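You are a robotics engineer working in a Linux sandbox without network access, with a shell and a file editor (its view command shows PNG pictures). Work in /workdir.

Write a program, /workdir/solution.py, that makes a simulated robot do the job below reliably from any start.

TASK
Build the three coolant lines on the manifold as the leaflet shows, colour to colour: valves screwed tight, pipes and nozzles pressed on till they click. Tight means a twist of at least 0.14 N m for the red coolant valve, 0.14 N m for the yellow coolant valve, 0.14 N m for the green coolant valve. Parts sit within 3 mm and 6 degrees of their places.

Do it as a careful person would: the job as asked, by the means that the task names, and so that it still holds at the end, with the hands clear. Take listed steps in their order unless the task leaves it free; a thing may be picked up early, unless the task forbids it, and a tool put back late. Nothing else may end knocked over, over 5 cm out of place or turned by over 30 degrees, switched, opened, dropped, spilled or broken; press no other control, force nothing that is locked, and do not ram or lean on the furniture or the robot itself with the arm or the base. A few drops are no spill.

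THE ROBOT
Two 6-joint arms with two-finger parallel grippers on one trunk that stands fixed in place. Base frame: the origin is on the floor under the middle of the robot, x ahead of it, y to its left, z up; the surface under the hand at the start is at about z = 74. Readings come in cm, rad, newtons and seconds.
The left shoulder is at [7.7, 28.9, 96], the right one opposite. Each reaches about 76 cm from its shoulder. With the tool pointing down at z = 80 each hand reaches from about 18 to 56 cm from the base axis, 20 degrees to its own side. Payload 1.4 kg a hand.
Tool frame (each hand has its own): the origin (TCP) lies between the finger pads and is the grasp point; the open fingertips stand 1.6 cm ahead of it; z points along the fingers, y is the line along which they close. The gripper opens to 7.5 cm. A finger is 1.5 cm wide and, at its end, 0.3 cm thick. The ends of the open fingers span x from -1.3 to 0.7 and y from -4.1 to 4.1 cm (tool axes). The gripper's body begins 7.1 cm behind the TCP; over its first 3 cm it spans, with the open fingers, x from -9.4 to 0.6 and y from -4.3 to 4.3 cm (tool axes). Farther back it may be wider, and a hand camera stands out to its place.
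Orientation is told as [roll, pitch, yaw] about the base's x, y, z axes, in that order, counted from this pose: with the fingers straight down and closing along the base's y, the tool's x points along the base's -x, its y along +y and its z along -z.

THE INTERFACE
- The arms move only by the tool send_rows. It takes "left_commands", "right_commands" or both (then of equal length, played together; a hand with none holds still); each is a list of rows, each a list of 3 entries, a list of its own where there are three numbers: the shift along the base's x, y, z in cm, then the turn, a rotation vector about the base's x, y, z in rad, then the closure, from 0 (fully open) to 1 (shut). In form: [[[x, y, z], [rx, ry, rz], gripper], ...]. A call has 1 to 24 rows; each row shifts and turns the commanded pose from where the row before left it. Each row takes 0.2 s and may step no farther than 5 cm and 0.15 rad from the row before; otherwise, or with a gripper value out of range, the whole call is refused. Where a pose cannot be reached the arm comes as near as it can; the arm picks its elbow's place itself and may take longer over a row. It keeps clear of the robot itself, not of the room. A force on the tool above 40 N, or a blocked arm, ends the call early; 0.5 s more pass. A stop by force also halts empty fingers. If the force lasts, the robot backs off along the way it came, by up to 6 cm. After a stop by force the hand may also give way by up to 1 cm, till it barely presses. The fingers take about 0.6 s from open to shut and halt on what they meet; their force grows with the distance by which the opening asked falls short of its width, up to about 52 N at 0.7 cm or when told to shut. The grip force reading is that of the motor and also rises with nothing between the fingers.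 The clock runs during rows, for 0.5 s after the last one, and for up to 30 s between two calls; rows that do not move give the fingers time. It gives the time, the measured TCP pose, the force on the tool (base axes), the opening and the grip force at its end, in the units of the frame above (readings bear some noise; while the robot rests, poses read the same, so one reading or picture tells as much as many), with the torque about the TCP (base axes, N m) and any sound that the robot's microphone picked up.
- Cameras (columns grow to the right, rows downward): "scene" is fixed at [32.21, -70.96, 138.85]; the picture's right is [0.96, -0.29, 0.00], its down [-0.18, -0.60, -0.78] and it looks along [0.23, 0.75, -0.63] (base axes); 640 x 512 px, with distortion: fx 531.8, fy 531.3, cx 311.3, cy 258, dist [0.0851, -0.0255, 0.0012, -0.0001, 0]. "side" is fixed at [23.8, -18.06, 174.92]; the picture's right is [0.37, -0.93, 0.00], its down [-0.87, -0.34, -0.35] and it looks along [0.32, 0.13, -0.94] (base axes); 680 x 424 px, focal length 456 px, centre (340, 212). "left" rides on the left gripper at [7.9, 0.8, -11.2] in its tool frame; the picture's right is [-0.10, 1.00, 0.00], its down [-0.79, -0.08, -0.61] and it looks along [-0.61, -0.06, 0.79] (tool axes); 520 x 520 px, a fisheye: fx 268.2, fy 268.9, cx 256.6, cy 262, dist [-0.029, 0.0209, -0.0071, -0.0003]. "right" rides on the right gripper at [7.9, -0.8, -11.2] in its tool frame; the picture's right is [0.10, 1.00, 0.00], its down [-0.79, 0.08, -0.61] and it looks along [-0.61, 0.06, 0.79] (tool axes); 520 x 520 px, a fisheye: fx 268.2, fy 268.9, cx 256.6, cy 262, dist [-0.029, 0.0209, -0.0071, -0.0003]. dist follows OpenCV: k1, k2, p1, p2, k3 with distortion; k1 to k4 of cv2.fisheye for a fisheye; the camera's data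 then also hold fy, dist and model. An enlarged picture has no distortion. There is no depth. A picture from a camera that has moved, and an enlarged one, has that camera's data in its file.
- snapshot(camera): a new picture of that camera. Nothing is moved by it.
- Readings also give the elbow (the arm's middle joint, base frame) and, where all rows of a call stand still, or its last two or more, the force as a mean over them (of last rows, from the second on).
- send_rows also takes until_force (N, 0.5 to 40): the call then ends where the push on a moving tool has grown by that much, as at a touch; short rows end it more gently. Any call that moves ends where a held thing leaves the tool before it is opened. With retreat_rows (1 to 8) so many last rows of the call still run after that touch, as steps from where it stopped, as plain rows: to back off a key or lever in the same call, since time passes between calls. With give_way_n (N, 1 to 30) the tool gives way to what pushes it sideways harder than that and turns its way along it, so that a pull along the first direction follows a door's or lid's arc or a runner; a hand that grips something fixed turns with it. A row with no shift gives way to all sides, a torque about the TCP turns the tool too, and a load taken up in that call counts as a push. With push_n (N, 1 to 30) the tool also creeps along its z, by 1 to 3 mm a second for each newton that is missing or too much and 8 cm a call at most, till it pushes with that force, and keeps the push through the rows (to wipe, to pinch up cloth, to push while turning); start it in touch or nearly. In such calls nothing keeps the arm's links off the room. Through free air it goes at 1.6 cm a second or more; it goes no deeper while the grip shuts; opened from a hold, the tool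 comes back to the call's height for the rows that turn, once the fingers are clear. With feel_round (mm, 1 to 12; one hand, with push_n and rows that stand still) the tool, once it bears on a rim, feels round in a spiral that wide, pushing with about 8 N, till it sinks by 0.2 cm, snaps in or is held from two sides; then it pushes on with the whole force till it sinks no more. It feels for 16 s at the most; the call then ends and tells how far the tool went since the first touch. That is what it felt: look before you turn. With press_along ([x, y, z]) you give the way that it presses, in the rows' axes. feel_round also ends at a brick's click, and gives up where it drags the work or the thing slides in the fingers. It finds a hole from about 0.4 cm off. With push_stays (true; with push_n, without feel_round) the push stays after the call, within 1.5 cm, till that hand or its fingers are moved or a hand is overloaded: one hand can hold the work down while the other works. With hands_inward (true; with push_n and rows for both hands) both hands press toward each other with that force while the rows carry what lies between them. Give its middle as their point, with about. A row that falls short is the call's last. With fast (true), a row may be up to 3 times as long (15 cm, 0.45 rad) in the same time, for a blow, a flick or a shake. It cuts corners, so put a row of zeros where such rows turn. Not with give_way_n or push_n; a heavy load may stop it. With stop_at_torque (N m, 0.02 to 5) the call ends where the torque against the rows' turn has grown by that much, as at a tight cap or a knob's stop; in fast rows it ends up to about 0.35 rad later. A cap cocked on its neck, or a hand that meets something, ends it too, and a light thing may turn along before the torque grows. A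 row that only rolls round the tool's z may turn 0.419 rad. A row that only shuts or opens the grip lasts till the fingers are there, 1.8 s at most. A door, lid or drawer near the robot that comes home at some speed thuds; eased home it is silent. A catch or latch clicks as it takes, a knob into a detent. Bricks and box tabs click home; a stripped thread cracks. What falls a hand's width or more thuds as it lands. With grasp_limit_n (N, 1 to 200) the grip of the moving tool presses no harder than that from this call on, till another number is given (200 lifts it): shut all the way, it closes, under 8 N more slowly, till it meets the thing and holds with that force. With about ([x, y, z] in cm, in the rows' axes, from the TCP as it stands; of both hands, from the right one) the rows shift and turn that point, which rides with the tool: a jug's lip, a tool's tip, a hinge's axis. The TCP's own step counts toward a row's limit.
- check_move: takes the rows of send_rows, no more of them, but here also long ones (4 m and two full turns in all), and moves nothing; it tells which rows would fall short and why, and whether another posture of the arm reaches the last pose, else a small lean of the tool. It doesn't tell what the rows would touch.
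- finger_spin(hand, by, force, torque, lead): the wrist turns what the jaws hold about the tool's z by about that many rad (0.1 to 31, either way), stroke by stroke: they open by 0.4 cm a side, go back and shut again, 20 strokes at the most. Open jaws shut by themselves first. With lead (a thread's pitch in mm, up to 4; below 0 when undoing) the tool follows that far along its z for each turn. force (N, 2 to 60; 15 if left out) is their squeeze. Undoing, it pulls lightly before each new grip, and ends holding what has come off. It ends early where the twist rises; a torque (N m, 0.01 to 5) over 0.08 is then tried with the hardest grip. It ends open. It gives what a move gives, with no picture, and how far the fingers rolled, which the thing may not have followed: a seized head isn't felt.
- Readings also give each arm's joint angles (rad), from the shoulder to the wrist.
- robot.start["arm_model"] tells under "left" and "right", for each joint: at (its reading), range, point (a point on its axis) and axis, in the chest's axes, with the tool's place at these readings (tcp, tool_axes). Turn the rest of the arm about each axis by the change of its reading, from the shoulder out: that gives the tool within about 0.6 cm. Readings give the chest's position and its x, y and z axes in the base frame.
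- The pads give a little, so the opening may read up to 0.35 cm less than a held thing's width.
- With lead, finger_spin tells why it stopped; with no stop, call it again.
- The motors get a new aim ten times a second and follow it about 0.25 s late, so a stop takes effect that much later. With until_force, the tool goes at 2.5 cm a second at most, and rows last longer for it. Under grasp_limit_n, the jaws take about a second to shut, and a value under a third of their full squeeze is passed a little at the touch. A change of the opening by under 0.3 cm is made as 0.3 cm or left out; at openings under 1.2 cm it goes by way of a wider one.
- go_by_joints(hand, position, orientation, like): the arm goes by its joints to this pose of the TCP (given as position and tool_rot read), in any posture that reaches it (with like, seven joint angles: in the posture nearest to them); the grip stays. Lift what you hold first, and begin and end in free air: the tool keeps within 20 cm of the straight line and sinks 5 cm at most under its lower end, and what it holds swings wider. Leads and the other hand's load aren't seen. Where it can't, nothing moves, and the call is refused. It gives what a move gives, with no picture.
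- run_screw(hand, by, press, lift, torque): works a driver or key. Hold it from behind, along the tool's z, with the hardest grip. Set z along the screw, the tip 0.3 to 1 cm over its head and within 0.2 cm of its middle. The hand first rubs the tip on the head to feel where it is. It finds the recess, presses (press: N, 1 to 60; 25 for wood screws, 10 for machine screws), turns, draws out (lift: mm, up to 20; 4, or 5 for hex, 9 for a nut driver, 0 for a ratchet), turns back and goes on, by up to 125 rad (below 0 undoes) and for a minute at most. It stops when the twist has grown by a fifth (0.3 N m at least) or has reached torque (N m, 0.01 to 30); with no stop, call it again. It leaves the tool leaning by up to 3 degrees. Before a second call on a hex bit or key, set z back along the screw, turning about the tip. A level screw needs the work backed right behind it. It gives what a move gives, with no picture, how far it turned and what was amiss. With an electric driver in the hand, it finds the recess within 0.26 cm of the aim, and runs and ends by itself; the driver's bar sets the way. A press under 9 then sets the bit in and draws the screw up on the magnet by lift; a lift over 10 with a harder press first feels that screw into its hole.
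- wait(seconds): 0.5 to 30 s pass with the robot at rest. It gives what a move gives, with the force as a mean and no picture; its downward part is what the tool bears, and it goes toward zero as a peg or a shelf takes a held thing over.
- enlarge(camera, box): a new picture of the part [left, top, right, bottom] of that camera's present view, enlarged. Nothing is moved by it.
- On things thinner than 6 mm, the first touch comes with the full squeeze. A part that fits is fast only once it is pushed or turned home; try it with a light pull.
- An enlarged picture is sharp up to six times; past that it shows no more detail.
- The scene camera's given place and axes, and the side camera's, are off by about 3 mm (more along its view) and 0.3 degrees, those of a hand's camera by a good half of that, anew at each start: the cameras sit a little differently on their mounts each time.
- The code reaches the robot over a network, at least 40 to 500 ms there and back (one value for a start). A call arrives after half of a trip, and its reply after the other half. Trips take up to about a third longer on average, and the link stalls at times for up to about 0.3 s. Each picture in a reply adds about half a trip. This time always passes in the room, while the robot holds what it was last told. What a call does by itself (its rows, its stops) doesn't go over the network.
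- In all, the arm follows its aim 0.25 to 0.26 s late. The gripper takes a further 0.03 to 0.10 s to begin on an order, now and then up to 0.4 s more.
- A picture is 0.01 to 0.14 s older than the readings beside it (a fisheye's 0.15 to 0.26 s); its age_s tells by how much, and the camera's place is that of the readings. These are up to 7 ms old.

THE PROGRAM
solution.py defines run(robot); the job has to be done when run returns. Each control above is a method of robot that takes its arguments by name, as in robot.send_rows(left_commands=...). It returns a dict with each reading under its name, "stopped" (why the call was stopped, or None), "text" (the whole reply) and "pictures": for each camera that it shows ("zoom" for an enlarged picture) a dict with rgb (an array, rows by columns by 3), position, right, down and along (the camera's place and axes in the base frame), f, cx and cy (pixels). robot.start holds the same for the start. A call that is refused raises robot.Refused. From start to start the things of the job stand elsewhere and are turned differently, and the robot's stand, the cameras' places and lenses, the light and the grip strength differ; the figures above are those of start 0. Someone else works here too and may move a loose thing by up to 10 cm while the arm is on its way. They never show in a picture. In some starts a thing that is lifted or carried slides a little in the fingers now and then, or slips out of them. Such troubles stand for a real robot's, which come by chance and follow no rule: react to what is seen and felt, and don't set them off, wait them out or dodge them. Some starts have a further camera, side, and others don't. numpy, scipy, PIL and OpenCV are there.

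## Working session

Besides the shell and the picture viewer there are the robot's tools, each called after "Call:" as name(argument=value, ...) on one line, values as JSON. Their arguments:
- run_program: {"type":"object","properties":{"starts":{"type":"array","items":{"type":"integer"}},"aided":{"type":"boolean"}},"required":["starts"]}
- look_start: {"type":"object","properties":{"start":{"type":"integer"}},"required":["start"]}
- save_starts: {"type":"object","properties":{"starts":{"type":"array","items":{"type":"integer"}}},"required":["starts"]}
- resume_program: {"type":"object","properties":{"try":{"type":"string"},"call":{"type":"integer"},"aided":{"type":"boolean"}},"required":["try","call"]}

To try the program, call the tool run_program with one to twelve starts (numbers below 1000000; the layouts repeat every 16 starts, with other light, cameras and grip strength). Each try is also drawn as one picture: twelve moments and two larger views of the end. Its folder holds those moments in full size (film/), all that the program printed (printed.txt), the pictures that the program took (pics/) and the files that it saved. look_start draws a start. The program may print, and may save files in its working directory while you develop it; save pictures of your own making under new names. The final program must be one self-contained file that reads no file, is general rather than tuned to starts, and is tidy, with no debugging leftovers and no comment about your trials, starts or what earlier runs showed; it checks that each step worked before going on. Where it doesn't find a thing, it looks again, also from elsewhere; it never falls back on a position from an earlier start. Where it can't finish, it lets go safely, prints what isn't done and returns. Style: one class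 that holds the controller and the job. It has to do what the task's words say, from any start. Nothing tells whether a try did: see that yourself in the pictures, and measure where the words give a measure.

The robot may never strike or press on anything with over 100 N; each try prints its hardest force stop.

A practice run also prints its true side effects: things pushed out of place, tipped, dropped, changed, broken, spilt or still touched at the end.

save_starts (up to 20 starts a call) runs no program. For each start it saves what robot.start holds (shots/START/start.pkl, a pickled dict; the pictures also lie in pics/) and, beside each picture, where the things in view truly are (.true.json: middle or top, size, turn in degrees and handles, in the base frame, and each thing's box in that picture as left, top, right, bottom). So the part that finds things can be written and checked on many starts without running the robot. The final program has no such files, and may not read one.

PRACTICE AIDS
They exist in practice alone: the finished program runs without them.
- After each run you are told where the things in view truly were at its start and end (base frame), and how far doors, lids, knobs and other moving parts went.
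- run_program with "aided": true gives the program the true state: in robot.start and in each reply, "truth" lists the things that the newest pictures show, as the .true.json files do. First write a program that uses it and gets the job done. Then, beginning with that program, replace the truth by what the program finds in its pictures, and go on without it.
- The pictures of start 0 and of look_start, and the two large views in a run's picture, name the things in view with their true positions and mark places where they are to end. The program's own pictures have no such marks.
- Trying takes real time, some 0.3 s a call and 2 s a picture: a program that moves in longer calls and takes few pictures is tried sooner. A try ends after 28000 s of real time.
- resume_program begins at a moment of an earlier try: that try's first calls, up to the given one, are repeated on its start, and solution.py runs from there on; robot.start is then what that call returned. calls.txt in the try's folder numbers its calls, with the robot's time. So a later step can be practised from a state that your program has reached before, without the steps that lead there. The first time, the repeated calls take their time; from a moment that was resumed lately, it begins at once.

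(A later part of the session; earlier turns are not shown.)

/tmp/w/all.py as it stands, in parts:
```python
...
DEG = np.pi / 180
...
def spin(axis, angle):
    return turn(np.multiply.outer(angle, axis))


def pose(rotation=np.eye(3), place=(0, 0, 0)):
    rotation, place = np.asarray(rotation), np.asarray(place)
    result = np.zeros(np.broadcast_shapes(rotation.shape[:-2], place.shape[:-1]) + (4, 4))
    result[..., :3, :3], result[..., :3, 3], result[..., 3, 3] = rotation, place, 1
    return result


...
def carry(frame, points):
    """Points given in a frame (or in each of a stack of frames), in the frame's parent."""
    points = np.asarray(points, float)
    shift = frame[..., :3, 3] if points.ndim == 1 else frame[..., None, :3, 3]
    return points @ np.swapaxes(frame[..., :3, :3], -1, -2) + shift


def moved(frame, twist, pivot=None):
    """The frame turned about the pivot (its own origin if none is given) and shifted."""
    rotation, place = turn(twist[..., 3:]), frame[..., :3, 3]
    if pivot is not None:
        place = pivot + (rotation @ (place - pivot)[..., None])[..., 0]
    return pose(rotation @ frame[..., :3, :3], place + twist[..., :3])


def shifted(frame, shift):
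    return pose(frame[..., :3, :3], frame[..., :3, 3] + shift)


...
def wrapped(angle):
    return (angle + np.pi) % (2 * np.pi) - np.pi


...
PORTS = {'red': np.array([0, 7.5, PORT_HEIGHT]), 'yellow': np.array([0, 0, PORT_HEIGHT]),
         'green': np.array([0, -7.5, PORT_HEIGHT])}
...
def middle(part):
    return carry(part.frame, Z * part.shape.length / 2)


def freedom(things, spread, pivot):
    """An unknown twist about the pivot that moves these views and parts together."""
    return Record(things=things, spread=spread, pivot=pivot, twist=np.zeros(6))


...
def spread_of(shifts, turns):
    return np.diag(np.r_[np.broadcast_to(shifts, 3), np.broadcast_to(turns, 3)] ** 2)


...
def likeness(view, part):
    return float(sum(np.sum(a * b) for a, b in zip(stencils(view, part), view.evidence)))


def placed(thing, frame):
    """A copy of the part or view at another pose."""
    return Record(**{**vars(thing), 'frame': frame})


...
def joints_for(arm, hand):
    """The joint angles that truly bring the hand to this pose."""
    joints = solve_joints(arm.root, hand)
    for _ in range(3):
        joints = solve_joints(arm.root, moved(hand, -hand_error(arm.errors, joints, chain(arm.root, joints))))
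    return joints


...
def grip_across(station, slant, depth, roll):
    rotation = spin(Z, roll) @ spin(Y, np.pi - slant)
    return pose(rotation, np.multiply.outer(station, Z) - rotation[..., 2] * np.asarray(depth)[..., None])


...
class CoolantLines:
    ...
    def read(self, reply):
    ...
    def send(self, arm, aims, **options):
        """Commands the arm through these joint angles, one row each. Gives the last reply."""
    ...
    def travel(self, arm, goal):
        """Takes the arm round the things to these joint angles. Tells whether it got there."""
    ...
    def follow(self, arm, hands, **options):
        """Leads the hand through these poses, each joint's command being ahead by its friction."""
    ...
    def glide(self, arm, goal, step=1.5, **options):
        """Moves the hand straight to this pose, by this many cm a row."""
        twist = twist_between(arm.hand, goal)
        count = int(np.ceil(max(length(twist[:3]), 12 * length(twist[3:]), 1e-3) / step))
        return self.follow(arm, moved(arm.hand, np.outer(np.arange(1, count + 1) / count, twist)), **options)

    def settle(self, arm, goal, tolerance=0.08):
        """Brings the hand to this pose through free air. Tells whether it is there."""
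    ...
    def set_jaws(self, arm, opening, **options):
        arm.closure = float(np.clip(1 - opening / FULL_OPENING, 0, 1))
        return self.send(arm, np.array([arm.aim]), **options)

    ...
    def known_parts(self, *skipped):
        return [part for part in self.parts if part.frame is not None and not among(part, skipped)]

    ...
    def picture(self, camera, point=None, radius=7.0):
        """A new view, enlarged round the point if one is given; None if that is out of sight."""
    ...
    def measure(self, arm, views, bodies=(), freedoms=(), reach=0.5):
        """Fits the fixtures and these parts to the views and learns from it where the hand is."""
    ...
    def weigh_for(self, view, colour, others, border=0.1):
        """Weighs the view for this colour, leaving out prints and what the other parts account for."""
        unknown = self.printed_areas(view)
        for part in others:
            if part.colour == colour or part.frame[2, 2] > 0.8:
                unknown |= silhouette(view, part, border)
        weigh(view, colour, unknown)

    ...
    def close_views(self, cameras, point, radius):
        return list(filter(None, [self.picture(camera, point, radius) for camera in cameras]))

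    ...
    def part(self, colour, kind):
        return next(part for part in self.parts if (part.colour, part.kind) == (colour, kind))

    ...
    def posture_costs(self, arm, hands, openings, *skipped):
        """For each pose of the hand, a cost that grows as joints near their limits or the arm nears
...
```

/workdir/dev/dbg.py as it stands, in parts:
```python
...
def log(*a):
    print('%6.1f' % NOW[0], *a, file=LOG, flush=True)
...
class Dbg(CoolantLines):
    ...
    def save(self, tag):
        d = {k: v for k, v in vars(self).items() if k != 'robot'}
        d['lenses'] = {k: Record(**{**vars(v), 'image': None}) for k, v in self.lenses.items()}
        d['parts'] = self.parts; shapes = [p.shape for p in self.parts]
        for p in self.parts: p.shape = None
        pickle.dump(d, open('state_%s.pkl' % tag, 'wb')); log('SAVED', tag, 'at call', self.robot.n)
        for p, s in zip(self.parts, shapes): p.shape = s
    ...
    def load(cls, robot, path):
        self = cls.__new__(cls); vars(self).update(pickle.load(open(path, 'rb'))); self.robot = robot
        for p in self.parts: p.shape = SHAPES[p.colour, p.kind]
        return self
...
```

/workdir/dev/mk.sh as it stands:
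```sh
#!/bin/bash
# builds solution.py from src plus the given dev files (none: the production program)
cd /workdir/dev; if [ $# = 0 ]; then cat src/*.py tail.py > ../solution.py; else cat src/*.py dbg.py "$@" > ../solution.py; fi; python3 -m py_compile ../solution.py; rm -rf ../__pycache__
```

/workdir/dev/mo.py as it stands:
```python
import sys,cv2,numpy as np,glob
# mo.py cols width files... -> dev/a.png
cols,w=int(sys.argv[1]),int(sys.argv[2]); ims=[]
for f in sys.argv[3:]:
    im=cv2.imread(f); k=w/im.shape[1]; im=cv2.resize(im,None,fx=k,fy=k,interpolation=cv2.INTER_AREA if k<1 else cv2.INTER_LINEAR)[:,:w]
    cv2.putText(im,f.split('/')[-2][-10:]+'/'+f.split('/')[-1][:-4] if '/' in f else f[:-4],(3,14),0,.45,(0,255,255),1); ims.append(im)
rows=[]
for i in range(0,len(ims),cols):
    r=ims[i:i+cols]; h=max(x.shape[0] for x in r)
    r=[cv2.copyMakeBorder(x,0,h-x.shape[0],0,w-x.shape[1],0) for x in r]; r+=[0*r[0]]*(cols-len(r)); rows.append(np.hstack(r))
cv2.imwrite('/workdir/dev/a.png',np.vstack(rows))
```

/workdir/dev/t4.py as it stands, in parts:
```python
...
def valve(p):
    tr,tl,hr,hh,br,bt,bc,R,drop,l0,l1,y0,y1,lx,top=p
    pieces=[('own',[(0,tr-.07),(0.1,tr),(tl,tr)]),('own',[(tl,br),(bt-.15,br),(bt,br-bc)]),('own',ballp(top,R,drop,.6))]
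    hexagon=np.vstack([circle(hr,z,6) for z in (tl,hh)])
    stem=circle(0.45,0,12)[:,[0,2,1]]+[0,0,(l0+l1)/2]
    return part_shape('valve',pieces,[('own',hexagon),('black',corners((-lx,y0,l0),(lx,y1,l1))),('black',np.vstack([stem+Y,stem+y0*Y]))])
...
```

```bash
cd /workdir; grep -v "measure right" runs/012_start2/log.txt | cut -c1-330 | grep -v "^ \[" | head -90
```

```text
 159.7 relax foot [ 0.05 -0.01 -0.56] tilt [-0.51  0.46] yaw -43.7 lag [-0.33  0.88  0.12 -0.26 -1.28 -0.81] load [-0.9   0.9   2.5   0.09 -0.11  0.02] 3.17
 160.9 open foot [ 0.05 -0.01 -0.56] tilt [-0.51  0.46] yaw -43.7 lag [-0.23  0.91  0.05 -0.23 -0.66 -0.68] load [-0.74 -0.02  0.88 -0.01 -0.03 -0.01] 4.97
 162.5 seen foot [ 0.02  0.   -0.7 ] tilt [ 0.18 -0.51] yaw -43.7 lag [-0.27 -1.37 -0.12 -0.08 -0.49 -0.41] load [-0.1   0.4   0.1   0.02  0.01  0.03] 4.97
 162.5 SAVED released at call 7
 162.5 [[  17.     60.     48.     71.     -1.     17.     16.65]
 170.2 True
 175.5 settle False 5 [ 0.26  0.05  0.66  0.02 -0.94 -0.01]
 175.5 seen foot [ 0.01  0.01 -0.66] tilt [ 0.3  -0.29] yaw -43.7 lag [-0.21 -1.17 -0.14 -0.15 -0.23 -0.27] load [-0.3  -0.6   0.9   0.02 -0.02 -0.02] 3.49
 183.6 settle False 5 [ 0.1   0.14  0.33  0.18 -0.23  0.31]
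 183.6 seen foot [ 0.02  0.   -0.67] tilt [ 0.25 -0.22] yaw -43.7 lag [-0.22 -1.41  0.04 -0.18  0.39  0.17] load [ 3.09  1.31 -0.5   0.    0.    0.02] 3.49
 183.6 SAVED above at call 27
 229.1   call 28 finger_spin   ['fingers rolled: 3.142', 'strokes: 3']
 229.1 hand [0.59 0.56 0.66] load [-0.35 -0.24  0.52  0.   -0.02  0.03] 7.49 [19.27 63.3  41.7  72.89 -0.39 -2.73]
 229.1 _elbow: [9.02, 31.7, 122.4]
right_position: [50.71, -14.47, 83.13]
right_tool_rot: [0.005, -0.037, 0.384]
right_contact_force: [0.0, 0.1, 0.2]
right_mean force: [-0.35, -0.24, 0.52]
right_ft_torque: [0.0, -0.02, 0.03]
right_grip_width: 7.49
right_grasp_force: 0.0
right_joint angles: [0.337, 1.11, 0.0, 0.719, 1.276, 1.564, -0.049]
right_elbow: [30.21, -21.5, 107.7]
chest position: [0.01, -0.01, 96.01]
chest axes: [[1.0, 0.0, 0.0], [0.0, 1.0, 0.0], [0.0, 0.0, 1.0]]
fingers rolled: 3.142
strokes: 3
 229.1 seen foot [ 0.07 -0.07 -0.73] tilt [-0.5   0.97] yaw -43.7 lag [-1.15 -3.23  3.78 -0.94 -0.27  1.77] load [-0.35 -0.24  0.52  0.   -0.02  0.03] 7.49
 261.1   call 33 finger_spin   ['fingers rolled: 3.142', 'strokes: 3']
 261.1 hand [ 0.17  0.46 -0.65] load [-1.48 -0.8  -0.82  0.   -0.05  0.01] 5.4 [19.38 62.54 46.14 69.57 -0.5  -3.25]
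 261.1 : [9.02, 31.7, 122.4]
right_position: [50.31, -14.52, 81.85]
right_tool_rot: [0.007, -0.031, 0.395]
right_contact_force: [-1.0, -0.2, -0.7]
right_mean force: [-1.48, -0.79, -0.82]
right_ft_torque: [0.0, -0.05, 0.01]
right_grip_width: 5.4
right_grasp_force: 0.0
right_joint angles: [0.339, 1.094, 0.0, 0.801, 1.216, 1.562, -0.056]
right_elbow: [30.01, -21.61, 108.11]
chest position: [0.01, -0.01, 96.01]
chest axes: [[1.0, 0.0, 0.0], [0.0, 1.0, 0.0], [0.0, 0.0, 1.0]]
fingers rolled: 3.142
strokes: 3
 261.1 seen foot [ 0.02 -0.   -0.8 ] tilt [0.18 0.1 ] yaw -43.7 lag [-1.26 -2.47 -0.65  2.37 -0.16  2.29] load [-1.48 -0.8  -0.82  0.   -0.05  0.01] 5.4
 284.8   call 38 finger_spin   ['fingers rolled: 3.142', 'strokes: 3']
 284.8 hand [-0.51  0.81  0.07] load [-2.02 -1.3   0.17 -0.04 -0.01  0.01] 3.6 [20.51 59.15 51.11 67.3   0.53 -2.47]
 284.8 lbow: [9.02, 31.7, 122.4]
right_position: [49.57, -14.07, 82.48]
right_tool_rot: [-0.011, -0.042, 0.401]
right_contact_force: [-2.7, -1.5, 0.0]
right_mean force: [-2.03, -1.29, 0.17]
right_ft_torque: [-0.04, -0.01, 0.01]
right_grip_width: 3.6
right_grasp_force: 0.1
right_joint angles: [0.358, 1.037, 0.0, 0.883, 1.18, 1.58, -0.044]
right_elbow: [29.2, -21.3, 109.4]
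chest position: [0.01, -0.01, 96.01]
chest axes: [[1.0, 0.0, 0.0], [0.0, 1.0, 0.0], [0.0, 0.0, 1.0]]
fingers rolled: 3.142
strokes: 3
 284.8 seen foot [ 0.03 -0.02 -0.84] tilt [-0.    0.47] yaw -43.7 lag [-2.38  0.92 -5.63  4.64 -1.19  1.51] load [-2.02 -1.3   0.17 -0.04 -0.01  0.01] 3.6
 307.1   call 43 finger_spin   ['fingers rolled: 3.142', 'strokes: 3']
 307.1 hand [ 0.07  0.3  -0.56] load [-0.76 -0.91 -0.71  0.   -0.04  0.03] 3.6 [19.41 63.1  45.11 70.84 -0.46 -3.39]
 307.1 ow: [9.02, 31.7, 122.4]
right_position: [50.12, -14.59, 81.88]
right_tool_rot: [0.007, -0.017, 0.398]
right_contact_force: [-0.9, -0.7, 0.0]
right_mean force: [-0.76, -0.91, -0.71]
right_ft_torque: [0.0, -0.04, 0.03]
right_grip_width: 3.6
right_grasp_force: 0.1
right_joint angles: [0.339, 1.105, 0.0, 0.78, 1.239, 1.562, -0.059]
right_elbow: [30.08, -21.49, 107.89]
chest position: [0.01, -0.01, 96.01]
chest axes: [[1.0, 0.0, 0.0], [0.0, 1.0, 0.0], [0.0, 0.0, 1.0]]
fingers rolled: 3.142
strokes: 3
 307.1 seen foot [ 0.01  0.02 -0.89] tilt [ 0.28 -0.46] yaw -43.7 lag [-1.28 -3.03  0.38  1.1  -0.2   2.43] load [-0.76 -0.91 -0.71  0.   -0.04  0.03] 3.6
 383.4   call 48 finger_spin   ['fingers rolled: 3.142', 'strokes: 4']
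 383.4 hand [-0.23  0.14  0.33] load [ 1.06  0.22  0.47  0.01 -0.01  0.01] 7.45 [14.07 50.2  67.44 60.71 -0.31 71.66]
 383.4 lbow: [8.89, 31.71, 122.41]
right_position: [49.69, -14.65, 82.8]
right_tool_rot: [0.029, -0.004, -1.005]
right_contact_force: [0.1, -0.1, 0.4]
right_mean force: [1.06, 0.22, 0.47]
right_ft_torque: [0.01, -0.01, 0.01]
right_grip_width: 7.45
right_grasp_force: 0.1
right_joint angles: [0.246, 0.876, 0.0, 1.176, 1.058, 1.566, 1.251]
```

```bash
cd /workdir; grep -E "finger_spin|seen| hand \[" runs/012_start2/log.txt | grep -v measure | cut -c1-330 | tail -12; ls runs/012_start2 | tr '\n' ' '; cd dev; python3 mo.py 4 400 $(ls ../runs/012_start2/v*scene_m.jpg | tail -8)
```

```text
 284.8   call 38 finger_spin   ['fingers rolled: 3.142', 'strokes: 3']
 284.8 hand [-0.51  0.81  0.07] load [-2.02 -1.3   0.17 -0.04 -0.01  0.01] 3.6 [20.51 59.15 51.11 67.3   0.53 -2.47]
 284.8 seen foot [ 0.03 -0.02 -0.84] tilt [-0.    0.47] yaw -43.7 lag [-2.38  0.92 -5.63  4.64 -1.19  1.51] load [-2.02 -1.3   0.17 -0.04 -0.01  0.01] 3.6
 307.1   call 43 finger_spin   ['fingers rolled: 3.142', 'strokes: 3']
 307.1 hand [ 0.07  0.3  -0.56] load [-0.76 -0.91 -0.71  0.   -0.04  0.03] 3.6 [19.41 63.1  45.11 70.84 -0.46 -3.39]
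 307.1 seen foot [ 0.01  0.02 -0.89] tilt [ 0.28 -0.46] yaw -43.7 lag [-1.28 -3.03  0.38  1.1  -0.2   2.43] load [-0.76 -0.91 -0.71  0.   -0.04  0.03] 3.6
 383.4   call 48 finger_spin   ['fingers rolled: 3.142', 'strokes: 4']
 383.4 hand [-0.23  0.14  0.33] load [ 1.06  0.22  0.47  0.01 -0.01  0.01] 7.45 [14.07 50.2  67.44 60.71 -0.31 71.66]
 383.4 seen foot [-0.11  0.51 -0.95] tilt [ 1.21 -6.04] yaw -43.4 lag [  4.05   9.87 -21.95  11.23  -0.36 -72.62] load [ 1.06  0.22  0.47  0.01 -0.01  0.01] 7.45
 413.2   call 53 finger_spin   ['fingers rolled: 3.142', 'strokes: 3']
 413.2 hand [-0.16  0.42  0.43] load [ 0.76  0.29  0.73 -0.01  0.03  0.05] 3.67 [14.23 49.97 67.46 60.27  0.03 71.91]
 413.2 seen foot [-0.27  0.76 -1.26] tilt [ 3.59 -9.75] yaw -43.3 lag [  3.9   10.1  -21.97  11.67  -0.69 -72.87] load [ 0.76  0.29  0.73 -0.01  0.03  0.05] 3.67
calls.txt film film.png log.txt pics printed.txt solution.py state_above.pkl state_released.pkl v001_right_m.jpg v002_right_m.jpg v003_side_m.jpg v004_scene_m.jpg v005_right_m.jpg v006_right_m.jpg v007_side_m.jpg v008_scene_m.jpg v009_right_m.jpg v010_right_m.jpg v011_side_m.jpg v012_scene_m.jpg v013_right_m.jpg v014_right_m.jpg v015_side_m.jpg v016_scene_m.jpg v017_right_m.jpg v018_right_m.jpg v019_side_m.jpg v020_scene_m.jpg v021_right_m.jpg v022_right_m.jpg v023_side_m.jpg v024_scene_m.jpg v025_right_m.jpg v026_right_m.jpg v027_side_m.jpg v028_scene_m.jpg v029_right_m.jpg v030_right_m.jpg v031_side_m.jpg v032_scene_m.jpg v033_right_m.jpg v034_right_m.jpg v035_side_m.jpg v036_scene_m.jpg 
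```

View /workdir/dev/a.png

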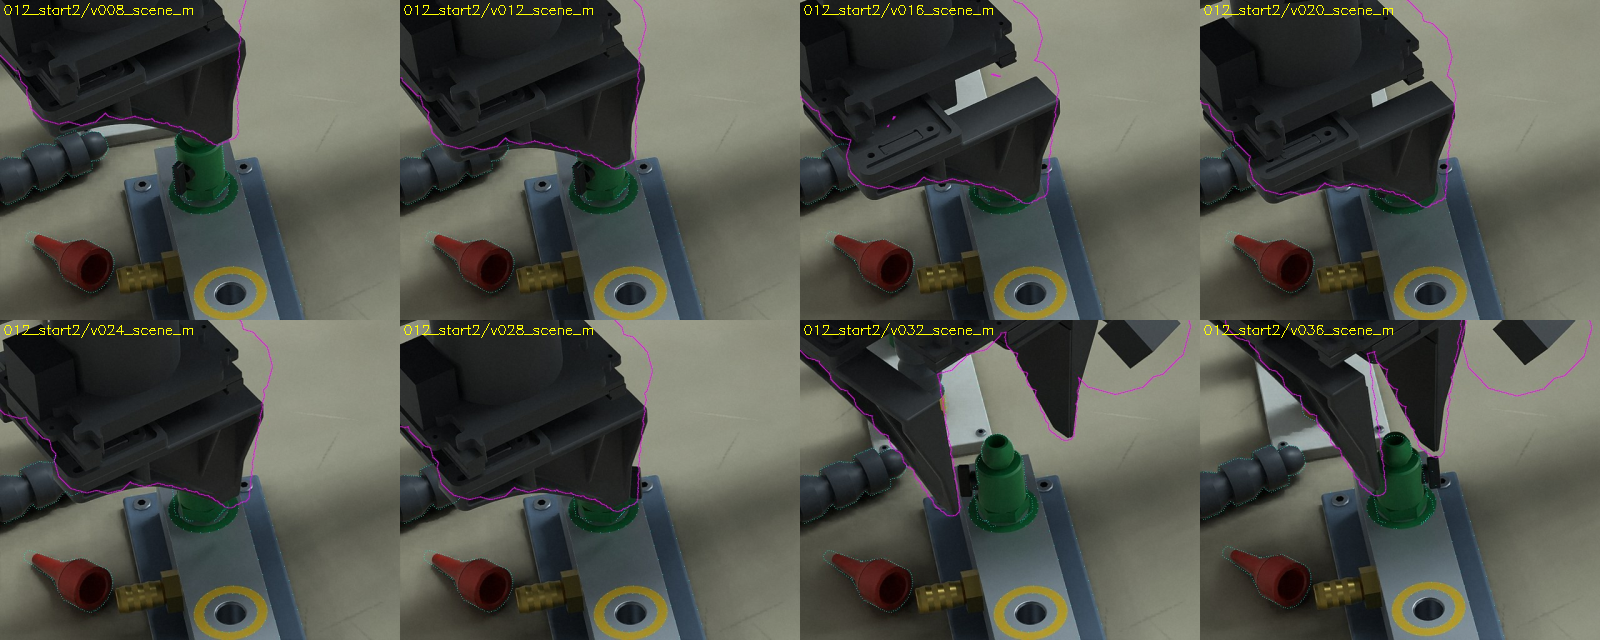

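```bash
cd /workdir/dev; cat > x5.py <<'EOF'
def sweep(job, arm, valve, foot, leans):
    angles, best = -np.arange(0, 720, 5) * DEG, None
    for lean in leans:
        grip = grip_across(4.95, lean * DEG, 1.05, 0.0) @ pose(place=-0.2 * X)
        hands = pose(spin(Z, angles), foot) @ grip
        fine = np.tile(job.posture_costs(arm, hands[:72], 3.2, valve) < 1.2, 2)
        runs = np.split(np.arange(144), np.flatnonzero(np.diff(fine)) + 1)
        run = max((r for r in runs if fine[r[0]]), key=len, default=[])
        log('lean', lean, 5 * len(run))
        if best is None or len(run) > len(best): best = hands[run]
    return best
@guarded
def run(robot):
    job = Dbg.load(robot, '/workdir/runs/012_start2/state_above.pkl'); arm = job.arms['right']; job.read(robot.start); part = job.part('green', 'valve')
    def st(tag): log(tag, 'ball', carry(arm.hand, [.2, 0, 1.05]) - PORTS['green'] - 4.95 * Z, 'hyaw %.1f' % (np.arctan2(arm.hand[1, 1], arm.hand[0, 1]) / DEG), 'lag', (arm.aim - arm.motors) / DEG, 'load', arm.load, arm.opening)
    for colour in PORTS:
        for a in job.arms.values(): log(colour, a.name); sweep(job, a, part, PORTS[colour] - .8 * Z, (0, 10, 20, 30, 40, 50))
    hands = sweep(job, arm, part, PORTS['green'] - .7 * Z, (30,))
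    job.set_jaws(arm, 3.2)
    job.glide(arm, shifted(arm.hand, 3 * Z))
    job.travel(arm, joints_for(arm, shifted(hands[0], 2.5 * Z)))
    job.settle(arm, shifted(hands[0], 1.5 * Z), .15); job.measure(arm, [job.picture(arm.name)])
    total = 0
    for i in range(14):
        path = shifted(hands, -min(.4, total / 360 * .14) * Z)
        job.glide(arm, path[0]); st('start')
        job.set_jaws(arm, 0, grasp_limit_n=15); st('shut')
        r = job.follow(arm, path[1:], stop_at_torque=.2); st('turned')
        if r['stopped']: job.save('stopped'); break
        total += 5 * len(hands)
        job.set_jaws(arm, 3.2)
        job.follow(arm, path[::-1][1:])
        job.save('s%d' % i)
    job.close_views(['right', 'scene', 'side'], middle(part), 5)
    job.send(arm, np.array([arm.aim] * 3)); st('rest')
EOF
./mk.sh x5.py; grep -n "" ../runs/012_start2/calls.txt | sed -n 144,150p
```

```text
144:144 183.9 s snapshot
145:145 184.4 s enlarge
146:146 184.8 s enlarge
147:147 185.3 s enlarge
148:148 229.1 s finger_spin
149:149 229.4 s snapshot
150:150 229.9 s enlarge
```

Call:
resume_program(try="012_start2", call=147)

```text
start 2: the program ran to its end; ended at 332 s after 54 calls; force stops 0; side effects: none; picture: runs/013_start2/film.png
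truly, at the start (base frame, cm): red coolant valve middle [46.0, 13.0, 75.2], turned 141.0 degrees; short jointed pipe middle [58.6, -22.0, 75.2], turned -162.0 degrees; red needle nozzle middle [57.5, -15.4, 74.9], turned -58.0 degrees; yellow coolant valve middle [52.7, 6.3, 75.6], turned 133.0 degrees; long jointed pipe middle [52.5, -27.4, 81.1], turned -90.0 degrees; yellow wide nozzle middle [39.7, 20.0, 75.1], turned -32.0 degrees; green coolant valve middle [40.3, -2.2, 75.2], turned 10.0 degrees; medium jointed pipe middle [52.5, -34.0, 80.1], turned -90.0 degrees; green shower nozzle middle [61.2, 22.4, 75.4], turned 179.0 degrees
truly, at the end (base frame, cm): red coolant valve middle [46.0, 13.0, 75.2], turned 141.0 degrees; short jointed pipe middle [58.6, -22.0, 75.2], turned -162.0 degrees; red needle nozzle middle [57.5, -15.4, 74.9], turned -58.0 degrees; yellow coolant valve middle [52.7, 6.3, 75.6], turned 133.0 degrees; long jointed pipe middle [52.5, -27.4, 81.1], turned -90.0 degrees; yellow wide nozzle middle [39.7, 20.0, 75.1], turned -32.0 degrees; green coolant valve middle [49.8, -14.7, 79.9], turned -145.0 degrees; medium jointed pipe middle [52.5, -34.0, 80.1], turned -90.0 degrees; green shower nozzle middle [61.2, 22.4, 75.4], turned 179.0 degrees; leaflet middle [76.6, 0.9, 87.3], turned -87.0 degrees
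```

```bash
cd /workdir; grep -v "measure right" runs/013_start2/log.txt | cut -c1-230 | awk '/lean/{printf "%s:%s ", $3,$4; next} {print}' | grep -v SAVED
```

```text
   0.0 red right
0:15 10:0 20:155 30:165 40:165 50:165    0.0 red left
0:0 10:0 20:60 30:135 40:135 50:140    0.0 yellow right
0:70 10:230 20:220 30:200 40:190 50:180    0.0 yellow left
0:0 10:0 20:0 30:0 40:0 50:0    0.0 green right
0:240 10:230 20:220 30:180 40:170 50:165    0.0 green left
0:0 10:0 20:0 30:0 40:0 50:0 30:180  192.6 settle True 1 [ 0.12 -0.    0.05  0.01 -0.39  0.2 ]
 194.4 start ball [ 0.1   0.09 -0.6 ] hyaw -179.6 lag [ 0.19  0.76  0.44 -0.48  0.49 -0.13] load [ 0.2  -0.6   0.5   0.03 -0.01  0.01] 3.17
 196.0 shut ball [-0.12  0.14 -0.79] hyaw -179.7 lag [ 0.11  0.79 -0.01 -0.28  0.47 -0.28] load [ 0.17 -0.64  1.57  0.01  0.07  0.01] 2.3
 204.7 turned ball [ 0.04 -0.19 -0.85] hyaw 5.3 lag [-0.17  0.65 -0.88  0.83 -0.85  0.74] load [ 0.7  -0.5  -0.   -0.02  0.02 -0.  ] 2.3
 215.6 start ball [ 0.1   0.01 -0.67] hyaw -179.8 lag [-0.31  0.62 -0.32  0.28 -0.53 -0.31] load [ 1.2   0.51 -0.1   0.01 -0.01  0.  ] 3.2
 217.3 shut ball [-0.08  0.02 -0.71] hyaw -179.9 lag [-0.28  0.6  -0.39  0.04 -0.34 -0.36] load [ 0.04  0.21  0.83  0.02  0.08 -0.03] 2.27
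 226.0 turned ball [-0.02 -0.14 -0.8 ] hyaw 5.2 lag [-0.2   0.97 -1.2   0.9  -0.75  0.59] load [-1.4  -0.51  0.5  -0.01  0.03  0.05] 2.27
 236.9 start ball [-0.1  -0.06 -0.86] hyaw 179.9 lag [-0.28  1.02 -1.15  0.86  0.39 -0.56] load [-1.   -0.    0.1  -0.02  0.03 -0.05] 3.17
 238.6 shut ball [-0.08 -0.03 -0.83] hyaw -180.0 lag [-0.26  1.02 -1.1   0.83  0.51 -0.46] load [-0.38  0.1   0.59 -0.    0.01 -0.02] 2.27
 247.2 turned ball [-0.01 -0.15 -0.92] hyaw 5.1 lag [-0.19  1.25 -1.81  1.47 -0.71  0.51] load [-1.89 -1.21  0.8  -0.02  0.1   0.05] 2.27
 258.2 start ball [-0.02 -0.   -0.85] hyaw -179.9 lag [-0.45  1.4  -1.83  1.59 -0.61 -0.78] load [-2.3   0.49 -0.5   0.02 -0.01 -0.01] 3.17
 260.0 shut ball [-0.11 -0.05 -0.92] hyaw -179.7 lag [-0.28  0.94 -1.21  0.71 -0.27 -0.42] load [-1.04  0.06  0.19  0.01 -0.01  0.03] 2.3
 268.7 turned ball [-0.03 -0.14 -1.02] hyaw 5.2 lag [-0.2   1.18 -1.75  1.41 -0.69  0.57] load [-2.99 -1.41  0.8   0.   -0.07  0.02] 2.3
 279.4 start ball [-0.07 -0.01 -0.95] hyaw 179.9 lag [-0.46  1.48 -2.23  1.76 -0.59 -0.96] load [-1.9   0.89  0.4  -0.05 -0.02 -0.02] 3.2
 281.1 shut ball [-0.06  0.03 -0.88] hyaw -179.8 lag [-0.46  1.16 -1.46  0.9  -0.48 -0.6 ] load [-1.46  0.    0.36  0.01 -0.01  0.01] 2.27
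 289.7 turned ball [-0.06 -0.1  -1.03] hyaw 5.5 lag [-0.4   1.41 -2.1   1.62 -1.15  0.54] load [-2.49 -1.81 -1.1  -0.02  0.09  0.07] 2.27
 300.4 start ball [ 0.   -0.04 -1.08] hyaw -179.8 lag [-0.53  1.38 -2.07  1.6  -0.74 -0.81] load [-2.8  -0.21  0.8  -0.03 -0.03  0.02] 3.17
 302.3 shut ball [-0.06  0.01 -1.02] hyaw -179.7 lag [-0.45  1.25 -1.76  1.11 -0.37 -0.74] load [-1.1   0.25  0.31 -0.03 -0.03  0.01] 2.27
 311.0 turned ball [-0.04 -0.11 -1.13] hyaw 5.0 lag [-0.41  0.9  -1.27  0.85 -1.17 -0.03] load [-2.19 -1.71 -0.3  -0.03 -0.08  0.07] 2.27
 321.9 start ball [-0.05  0.03 -1.15] hyaw 180.0 lag [-0.52  1.41 -2.19  1.85 -0.54 -0.94] load [-1.8   0.79 -0.1  -0.    0.02 -0.02] 3.17
 323.8 shut ball [-0.08  0.03 -1.08] hyaw -179.9 lag [-0.52  1.41 -2.    1.5  -0.5  -0.8 ] load [-1.62 -0.08  0.11  0.   -0.07 -0.01] 2.27
 329.4   call 50 send_rows STOP stopped in row 17 (right hand): the held thing left the tool; the commanded pose is now the measured one ['stopped in row 17 (right hand): the held thing left the tool; the commanded pose is now the
 329.4 turned ball [ 1.1   0.4  -0.54] hyaw 99.0 lag [0. 0. 0. 0. 0. 0.] load [ 0.31 -1.5   0.9   0.02 -0.03  0.05] 0.0
 332.3 rest ball [ 1.41  0.54 -0.36] hyaw 98.9 lag [ 0.06  0.09 -0.02  0.74 -0.03 -0.09] load [ 0.09  0.13 -0.19 -0.01  0.01 -0.02] 0.0
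```

```bash
cd /workdir/dev; ls ../runs/013_start2/pics ../runs/013_start2/film; python3 mo.py 3 530 $(ls ../runs/013_start2/pics/*zoom.png | tail -3)
```

```text
../runs/013_start2/film:
00_158s.png
01_167s.png
02_185s.png
03_196s.png
04_212s.png
05_223s.png
06_248s.png
07_266s.png
08_281s.png
09_296s.png
10_329s.png
11_332s.png

../runs/013_start2/pics:
175_zoom.json
175_zoom.png
180_right.json
180_right.png
236_zoom.json
236_zoom.png
237_zoom.json
237_zoom.png
238_zoom.json
238_zoom.png
```

View /workdir/dev/a.png

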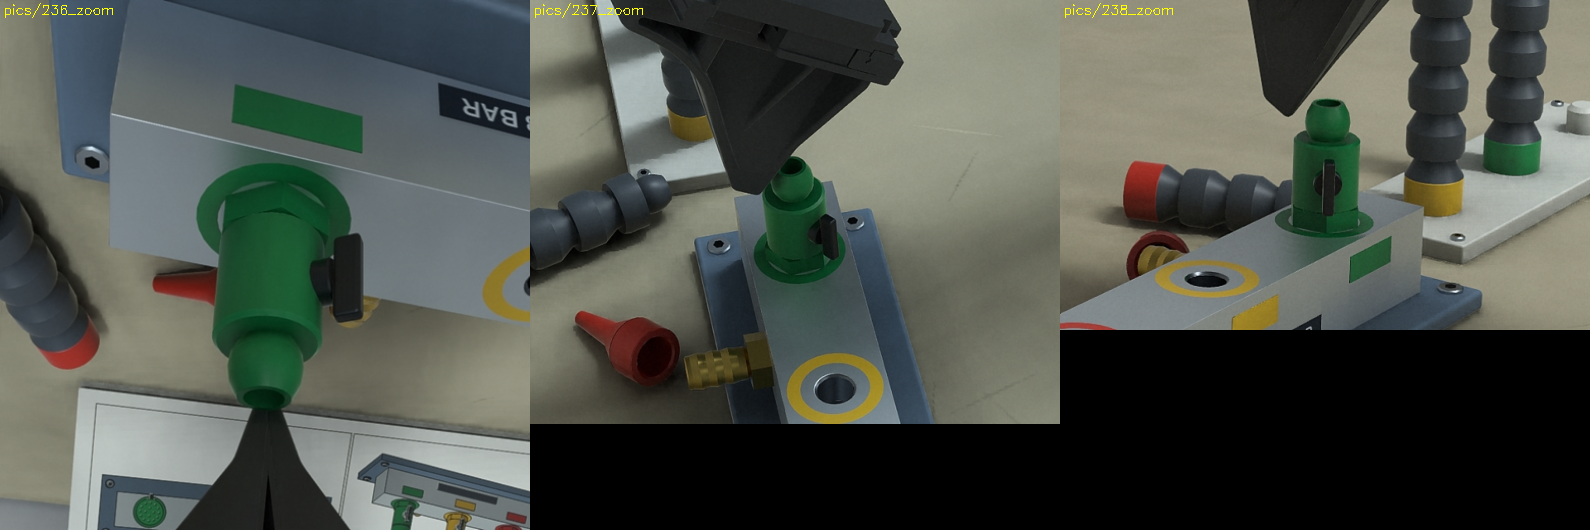

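```bash
cd /workdir/dev; grep SAVED ../runs/013_start2/log.txt; cat > x6.py <<'EOF'
def see_valve(job, arm, valve):
    views = [job.picture(arm.name)] + job.close_views([arm.name] + job.fixed_cameras, middle(valve), 5)
    for view in views[1:]: job.weigh_for(view, valve.colour, job.known_parts(valve))
    frames = valve.frame @ pose(spin(Z, np.arange(0, 360, 10) * DEG))
    sc = np.array([[likeness(view, placed(valve, f)) for f in frames] for view in views[1:]])
    valve.frame = frames[sc.sum(0).argmax()]; log('best per view', sc.argmax(1), sc.max(1), sc.min(1))
    job.measure(arm, views, [valve], [freedom([valve], spread_of([.02, .02, .2], [.3 * DEG, .3 * DEG, 8 * DEG]), valve.frame[:3, 3])], .4)
    log('valve foot', valve.frame[:3, 3] - PORTS[valve.colour], 'yaw %.1f' % (np.arctan2(valve.frame[1, 0], valve.frame[0, 0]) / DEG))
@guarded
def run(robot):
    job = Dbg.load(robot, '/workdir/runs/013_start2/state_s4.pkl'); arm = job.arms['right']; job.read(robot.start); part = job.part('green', 'valve')
    log([t for t in robot.start.get('truth', []) if 'green cool' in str(t)])
    def st(tag):
        r = arm.hand[:3, 3] - PORTS['green']
        log(tag, 'pad', carry(arm.hand, [0, 0, .3]) - PORTS['green'], 'hyaw %.1f' % (np.arctan2(arm.hand[1, 1], arm.hand[0, 1]) / DEG), 'lag', (arm.aim - arm.motors) / DEG, 'load', arm.load, 'Tz %.3f' % (arm.load[5] + np.cross(r, arm.load[:3])[2] / 100), arm.opening)
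    job.set_jaws(arm, 5.8)
    part.frame = pose(part.frame[:3, :3], PORTS['green'] - 1.0 * Z)
    see_valve(job, arm, part)
    grip = grip_across(3.2, 35 * DEG, 0.2, 0.0)
    for k, limit in enumerate((15, 15, 15, 30, 200, 200)):
        angles = -np.arange(0, 360, 5) * DEG
        hands = pose(spin(Z, angles), part.frame[:3, 3]) @ grip
        fine = np.tile(job.posture_costs(arm, hands, 5.8, part) < 1.2, 2); hands = np.concatenate([hands, hands])
        runs = np.split(np.arange(144), np.flatnonzero(np.diff(fine)) + 1)
        hands = hands[max((r for r in runs if fine[r[0]]), key=len)]
        ok = np.abs(hands[:, :3, 1] @ part.frame[:3, 1]) < np.sin(22 * DEG); first = ok.argmax(); log('range', 5 * len(hands), 'first', 5 * first)
        now = np.argmax(hands[:, :3, 1] @ arm.hand[:3, 1])
        job.follow(arm, hands[np.linspace(now, first, abs(now - first) + 1).astype(int)]); job.glide(arm, hands[first]); st('start')
        job.set_jaws(arm, 0, grasp_limit_n=limit); st('shut %d' % limit)
        for i in range(first + 1, len(hands) - 2, 3):
            job.follow(arm, hands[i:i + 3]); r = job.send(arm, np.array([arm.aim] * 3)); st('turn %.0f' % r['right_grasp_force'])
        job.set_jaws(arm, 5.8); see_valve(job, arm, part); job.save('t%d' % k)
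        log([t for t in robot.snapshot(camera='scene').get('truth', []) if 'green cool' in str(t)])
EOF
./mk.sh x6.py
```

```text
 214.6 SAVED s0 at call 12
 235.8 SAVED s1 at call 19
 257.2 SAVED s2 at call 26
 278.4 SAVED s3 at call 33
 299.3 SAVED s4 at call 40
 320.9 SAVED s5 at call 47
 329.4 SAVED stopped at call 50
```

Call:
resume_program(try="013_start2", call=187, aided=true)

```text
start 2: the program ran to its end; ended at 453 s after 104 calls; force stops 0; side effects: none; picture: runs/014_start2/film.png
truly, at the start (base frame, cm): red coolant valve middle [46.0, 13.0, 75.2], turned 141.0 degrees; short jointed pipe middle [58.6, -22.0, 75.2], turned -162.0 degrees; red needle nozzle middle [57.5, -15.4, 74.9], turned -58.0 degrees; yellow coolant valve middle [52.7, 6.3, 75.6], turned 133.0 degrees; long jointed pipe middle [52.5, -27.4, 81.1], turned -90.0 degrees; yellow wide nozzle middle [39.7, 20.0, 75.1], turned -32.0 degrees; green coolant valve middle [40.3, -2.2, 75.2], turned 10.0 degrees; medium jointed pipe middle [52.5, -34.0, 80.1], turned -90.0 degrees; green shower nozzle middle [61.2, 22.4, 75.4], turned 179.0 degrees
truly, at the end (base frame, cm): red coolant valve middle [46.0, 13.0, 75.2], turned 141.0 degrees; short jointed pipe middle [58.6, -22.0, 75.2], turned -162.0 degrees; red needle nozzle middle [57.5, -15.4, 74.9], turned -58.0 degrees; yellow coolant valve middle [52.7, 6.3, 75.6], turned 133.0 degrees; long jointed pipe middle [52.5, -27.4, 81.1], turned -90.0 degrees; yellow wide nozzle middle [39.7, 20.0, 75.1], turned -32.0 degrees; green coolant valve middle [49.9, -14.7, 79.9], turned -163.0 degrees; medium jointed pipe middle [52.5, -34.0, 80.1], turned -90.0 degrees; green shower nozzle middle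 [61.2, 22.4, 75.4], turned 179.0 degrees; leaflet middle [76.6, 0.9, 87.3], turned -87.0 degrees
```

```bash
cd /workdir; grep -v "measure right" runs/014_start2/log.txt | cut -c1-420 | sed 's/ \+/ /g'
```

```text
 0.0 [{'name': 'green coolant valve', 'centre': [50.3, -15.2, 80.0], 'size': [2.4, 3.4, 5.6], 'yaw': 57.0, 'tilt': 0, 'foot_top_z': [77.2, 82.8]}]
 300.5 best per view [ 6 27 22] [0.35 0.66 0.49] [0.18 0.43 0.38]
 300.5 valve foot [-0.01 0.01 -1. ] yaw -122.8
 300.5 range 165 first 95
 311.9 start pad [-0.08 0.26 2.05] hyaw 75.2 lag [-0.31 0.74 -1.01 0.6 -0.36 -0.5 ] load [-1.5 -1.01 0.6 -0.02 -0.02 0.02] Tz 0.027 5.8
 315.2 shut 15 pad [-0.2 0.13 1.97] hyaw 75.1 lag [-0.35 0.61 -0.88 0.15 -0.68 -0.45] load [-0.93 -0.51 0.16 0.01 -0.04 -0.01] Tz -0.007 2.48
 318.0 turn 10 pad [-0.15 0.22 1.97] hyaw 59.9 lag [-0.01 0.44 -0.88 0.28 0.35 -0.07] load [-1. -1.75 -0.66 0.06 0.02 -0.01] Tz -0.002 2.45
 320.9 turn 9 pad [-0.1 0.23 1.96] hyaw 45.2 lag [ 0.06 0.6 -1.59 1.1 0.56 0.15] load [-0.67 -1.56 -1.84 -0.03 -0. -0.03] Tz -0.024 2.41
 324.2 turn 16 pad [-0.07 0.21 1.99] hyaw 30.2 lag [ 0.11 0.42 -1.49 1.11 0.9 0.29] load [-0.78 -1.32 -1.34 0.03 -0.02 -0.03] Tz -0.025 2.38
 327.0 turn 16 pad [-0.07 0.08 2.06] hyaw 15.1 lag [-0.33 0.5 -1.73 1.35 -0.31 0.36] load [-1.49 -0.68 -1.61 -0.04 0.07 -0.01] Tz -0.006 2.38
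 328.2 best per view [31 35 28] [0.36 0.62 0.14] [0.17 0.4 0.03]
 328.2 valve foot [ 0. 0.01 -1.03] yaw -176.2
 328.2 SAVED t0 at call 21
 328.2 [{'name': 'green coolant valve', 'centre': [50.0, -15.4, 80.0], 'size': [2.4, 3.4, 5.6], 'yaw': 2.0, 'tilt': 0, 'foot_top_z': [77.2, 82.8]}]
 328.2 range 165 first 0
 342.9 start pad [0.02 0.02 2.04] hyaw 170.1 lag [-0.42 1. -1.5 1.27 -0.55 -0.56] load [-0.9 0.6 0.3 0.03 -0.01 -0.03] Tz -0.031 5.8
 346.1 shut 15 pad [-0.06 0.04 2.03] hyaw 170.1 lag [-0.43 0.93 -1.38 0.97 -0.45 -0.66] load [-0.84 0.04 0. -0.04 -0.01 0. ] Tz -0.001 2.38
 349.0 turn 11 pad [-0.1 0.17 2.01] hyaw 154.6 lag [ 0.21 -0.28 -0.65 1.09 0.7 -0.24] load [ 1.82 -0.79 0.9 0.06 0.13 0.05] Tz 0.051 2.38
 351.9 turn 10 pad [-0.08 0.27 1.99] hyaw 139.7 lag [ 0.01 -0.41 -0.46 0.98 0.49 -0.2 ] load [ 1.76 -0.42 0.58 0.12 0.11 0.03] Tz 0.028 2.38
 354.8 turn 10 pad [-0.02 0.3 1.97] hyaw 124.7 lag [ 0. -0.38 -0.05 0.59 0.24 -0.18] load [ 1.13 -0.79 1.36 0.13 0.08 0.06] Tz 0.059 2.38
 357.6 turn 10 pad [0.02 0.26 1.97] hyaw 110.2 lag [ 0.06 -0.29 -0.35 1.13 0.24 0.26] load [ 1.42 -0.87 1.14 0.11 0.12 0.04] Tz 0.038 2.38
 360.4 turn 11 pad [0.03 0.21 1.97] hyaw 94.7 lag [ 0.02 0.71 -1.05 2.41 -0.12 -0.14] load [-0.17 -1.11 0.06 0.14 -0.06 0.02] Tz 0.022 2.38
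 363.3 turn 10 pad [0.08 0.12 1.96] hyaw 79.8 lag [ 0.18 0.49 -1.02 2.63 0.47 0.03] load [ 0.56 -0.82 0.07 0.07 -0.06 0.02] Tz 0.020 2.38
 366.1 turn 10 pad [0.12 0.06 1.97] hyaw 64.6 lag [ 0.21 0.26 -0.86 2.7 0.66 -0.09] load [ 0.73 -0.93 -0.03 0.1 -0.1 0.05] Tz 0.049 2.38
 368.9 turn 10 pad [0.11 0.05 1.94] hyaw 49.4 lag [ 0.18 0.5 -0.94 3.03 0.59 -0.31] load [ 1.28 -0.98 0.08 0.07 -0.04 0.02] Tz 0.018 2.38
 371.8 turn 10 pad [ 0.04 -0.09 1.94] hyaw 34.4 lag [ 0.23 0.35 -1.02 3.11 0.62 -0.17] load [ 0.37 -1.23 0.21 0. -0.06 0.02] Tz 0.020 2.38
 374.6 turn 10 pad [ 0.08 -0.11 1.99] hyaw 20.0 lag [ 0.23 0.76 -1.47 3.72 -0.74 0.34] load [ 0.67 -1.98 0.15 0.01 -0.07 0.03] Tz 0.029 2.38
 375.8 best per view [ 3 3 34] [0.44 0.22 0.08] [ 0.25 0.05 -0.01]
 375.8 valve foot [-0. 0. -1.08] yaw -149.4
 375.8 SAVED t1 at call 51
 375.8 [{'name': 'green coolant valve', 'centre': [49.8, -14.7, 79.9], 'size': [2.4, 3.4, 5.6], 'yaw': -148.0, 'tilt': 0, 'foot_top_z': [77.1, 82.7]}]
 375.8 range 165 first 120
 384.1 start pad [-0.26 -0.01 1.79] hyaw 50.5 lag [-0.54 -1.08 -1.15 0.71 -0.62 -0.79] load [-1. -0.6 -0.9 -0.02 -0.02 -0.02] Tz -0.017 5.8
 387.5 shut 15 pad [-0.12 0.11 1.96] hyaw 50.6 lag [-0.46 -1. -0.82 0.59 -0.29 -0.68] load [ 0.33 0.33 -0.38 -0.01 -0.05 -0.04] Tz -0.042 2.48
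 390.9 turn 14 pad [-0.03 0.26 1.93] hyaw 35.7 lag [-0.02 0.58 -0.9 0.93 0.39 0.62] load [-0.89 -1.52 0.08 0.03 -0.02 0.04] Tz 0.046 2.3
 393.7 turn 14 pad [-0.05 0.18 1.92] hyaw 20.1 lag [-0.38 0.31 -0.55 0.72 -0.15 0.63] load [-1.16 -0.58 -0.01 0. -0.01 0.07] Tz 0.075 2.3
 394.9 best per view [35 17 31] [0.37 0.35 0.09] [ 0.2 0.15 -0.01]
 394.9 valve foot [ 0. 0.01 -1.08] yaw -152.7
 394.9 SAVED t2 at call 64
 394.9 [{'name': 'green coolant valve', 'centre': [49.8, -14.7, 79.9], 'size': [2.4, 3.4, 5.6], 'yaw': -154.0, 'tilt': 0, 'foot_top_z': [77.1, 82.7]}]
 394.9 range 165 first 125
 403.3 start pad [-0.21 -0.18 1.77] hyaw 45.1 lag [-0.56 -1.1 -1.12 0.66 -0.98 -0.83] load [-2.6 -0.71 -0.5 0.02 -0.07 -0.02] Tz -0.019 5.83
 405.7 shut 30 pad [-0.03 0.05 1.96] hyaw 45.2 lag [-0.49 -1.04 -0.64 0.53 -0.39 -0.8 ] load [ 0.15 0.19 -0.23 0. -0.01 0.01] Tz 0.009 2.45
 409.1 turn 26 pad [0.02 0.15 1.91] hyaw 31.1 lag [-0.1 0.45 -0.72 1.01 -0.28 1.06] load [-0.54 -1.55 0.15 -0.02 0.04 0.12] Tz 0.123 2.34
 412.5 turn 27 pad [0.03 0.07 1.94] hyaw 16.3 lag [-0.38 0.94 -2.03 2.62 -0.99 2.1 ] load [ 0.57 -0.25 -0.14 -0.2 0.33 0.15] Tz 0.149 2.3
 413.7 best per view [17 17 32] [0.27 0.56 0.14] [0.11 0.32 0.04]
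 413.7 valve foot [ 0.01 0. -1.07] yaw 18.1
 413.7 SAVED t3 at call 77
 413.7 [{'name': 'green coolant valve', 'centre': [49.9, -14.7, 79.9], 'size': [2.4, 3.4, 5.6], 'yaw': -163.0, 'tilt': 0, 'foot_top_z': [77.1, 82.7]}]
 413.7 range 165 first 130
 421.9 start pad [-0.26 -0.18 1.67] hyaw 40.3 lag [-0.43 -1.27 -0.96 0.48 -0.67 -0.77] load [-0.9 -0.7 -0.2 0.01 -0.03 -0.05] Tz -0.048 5.8
 423.6 shut 200 pad [-0. 0.07 1.73] hyaw 40.5 lag [-0.39 -1.13 -1.03 1.35 -0.24 -0.58] load [ 0.35 0.49 -0.22 -0.08 -0.02 -0.12] Tz -0.121 2.52
 426.5 turn 58 pad [ 0.09 -0.11 1.69] hyaw 26.0 lag [ 0.2 0.03 -0.71 1.64 0.1 1.5 ] load [ 1.19 -1.23 0.06 -0.07 0.11 0.13] Tz 0.129 2.3
 429.4 turn 58 pad [0.06 0.02 1.74] hyaw 11.9 lag [-0.42 0.63 -1.37 2.98 -1.01 3.52] load [-1.09 -2.38 0.1 0.32 -0.17 0.8 ] Tz 0.801 2.27
 430.8 best per view [20 0 15] [0.28 0.55 0.16] [0.1 0.31 0.06]
 430.8 valve foot [ 0.01 0. -1.08] yaw 18.6
 430.8 SAVED t4 at call 90
 430.8 [{'name': 'green coolant valve', 'centre': [49.9, -14.7, 79.9], 'size': [2.4, 3.4, 5.6], 'yaw': -163.0, 'tilt': 0, 'foot_top_z': [77.1, 82.7]}]
 430.8 range 165 first 130
 439.2 start pad [-0.05 0.04 1.9 ] hyaw 40.2 lag [-0.48 -1.13 -0.94 -0.07 -0.68 -0.97] load [-0.4 -0.1 -0.5 -0.02 -0.03 0. ] Tz 0.001 5.8
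 440.6 shut 200 pad [-0.04 0.04 1.99] hyaw 40.4 lag [-0.49 -0.98 -1.02 0.01 -0.69 -0.7 ] load [ 0.08 0.1 -0.4 -0.01 -0. -0.06] Tz -0.060 2.41
 443.5 turn 59 pad [0.01 0.28 2.01] hyaw 27.2 lag [-0.12 0.55 -0.94 0.97 -0.01 2.33] load [ 0.61 -0.89 0.55 -0. 0.23 0.26] Tz 0.258 2.27
 446.4 turn 58 pad [0. 0.35 2.01] hyaw 11.9 lag [-0.64 0.42 -0.78 1.37 -0.95 3.85] load [ 1.73 0.63 0.64 -0.14 0.51 0.38] Tz 0.371 2.27
 447.6 best per view [17 0 16] [0.26 0.52 0.14] [0.07 0.31 0.06]
 447.6 valve foot [ 0. 0. -1.08] yaw 18.1
 447.6 SAVED t5 at call 103
 447.6 [{'name': 'green coolant valve', 'centre': [49.9, -14.7, 79.9], 'size': [2.4, 3.4, 5.6], 'yaw': -163.0, 'tilt': 0, 'foot_top_z': [77.1, 82.7]}]
```

```bash
cd /workdir/dev; cat > x7.py <<'EOF'
@guarded
def run(robot):
    job = Dbg.load(robot, '/workdir/runs/014_start2/state_t5.pkl'); arm = job.arms['right']; job.read(robot.start); part = job.part('green', 'valve')
    def st(tag, r):
        d = arm.hand[:3, 3] - PORTS['green']
        t = [t for t in r.get('truth', []) if 'green cool' in str(t)]
        log(tag, 'hyaw %.1f' % (np.arctan2(arm.hand[1, 1], arm.hand[0, 1]) / DEG), 'lag', (arm.aim - arm.motors) / DEG, 'load', arm.load, 'Tz %.3f' % (arm.load[5] + np.cross(d, arm.load[:3])[2] / 100), arm.opening, r['right_grasp_force'], t and (t[0]['yaw'], t[0]['centre']))
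    robot.snapshot(camera='right')
    grip = grip_across(3.5, 30 * DEG, 0.3, 0.0)
    def hand(a, off=0): return part.frame @ pose(spin(Z, a * DEG), off * Y) @ grip
    lever = np.arctan2(part.frame[1, 1], part.frame[0, 1]) / DEG
    a0 = min((0, 180), key=lambda a: abs(wrapped(np.arctan2(hand(a)[1, 1], hand(a)[0, 1]) - 100 * DEG)))
    now = (np.arctan2(arm.hand[1, 1], arm.hand[0, 1]) - np.arctan2(hand(a0)[1, 1], hand(a0)[0, 1])) / DEG
    job.follow(arm, [hand(a0 + a) for a in np.linspace(now, 0, 20)])
    job.settle(arm, hand(a0, .43)); r = job.set_jaws(arm, 0, grasp_limit_n=200); st('shut', r)
    def go(a):
        job.follow(arm, [moved(hand(a0, .43), np.r_[0, 0, 0, 0, 0, a * DEG], part.frame[:3, 3])]); r = job.send(arm, np.array([arm.aim] * 3)); st('a %d' % a, r)
    for a in (1, 2, 3, 4, 6, 8, 11, 15, 20, 25, 30, 25, 20, 15, 10, 7, 4, 2, 0, -2, -4, -6, -8, -10, -12, -14, -17, -20, -23, -26, -30): go(a)
EOF
./mk.sh x7.py; tail -2 ../runs/014_start2/calls.txt
```

```text
290 449.3 s enlarge
291 452.3 s snapshot
```

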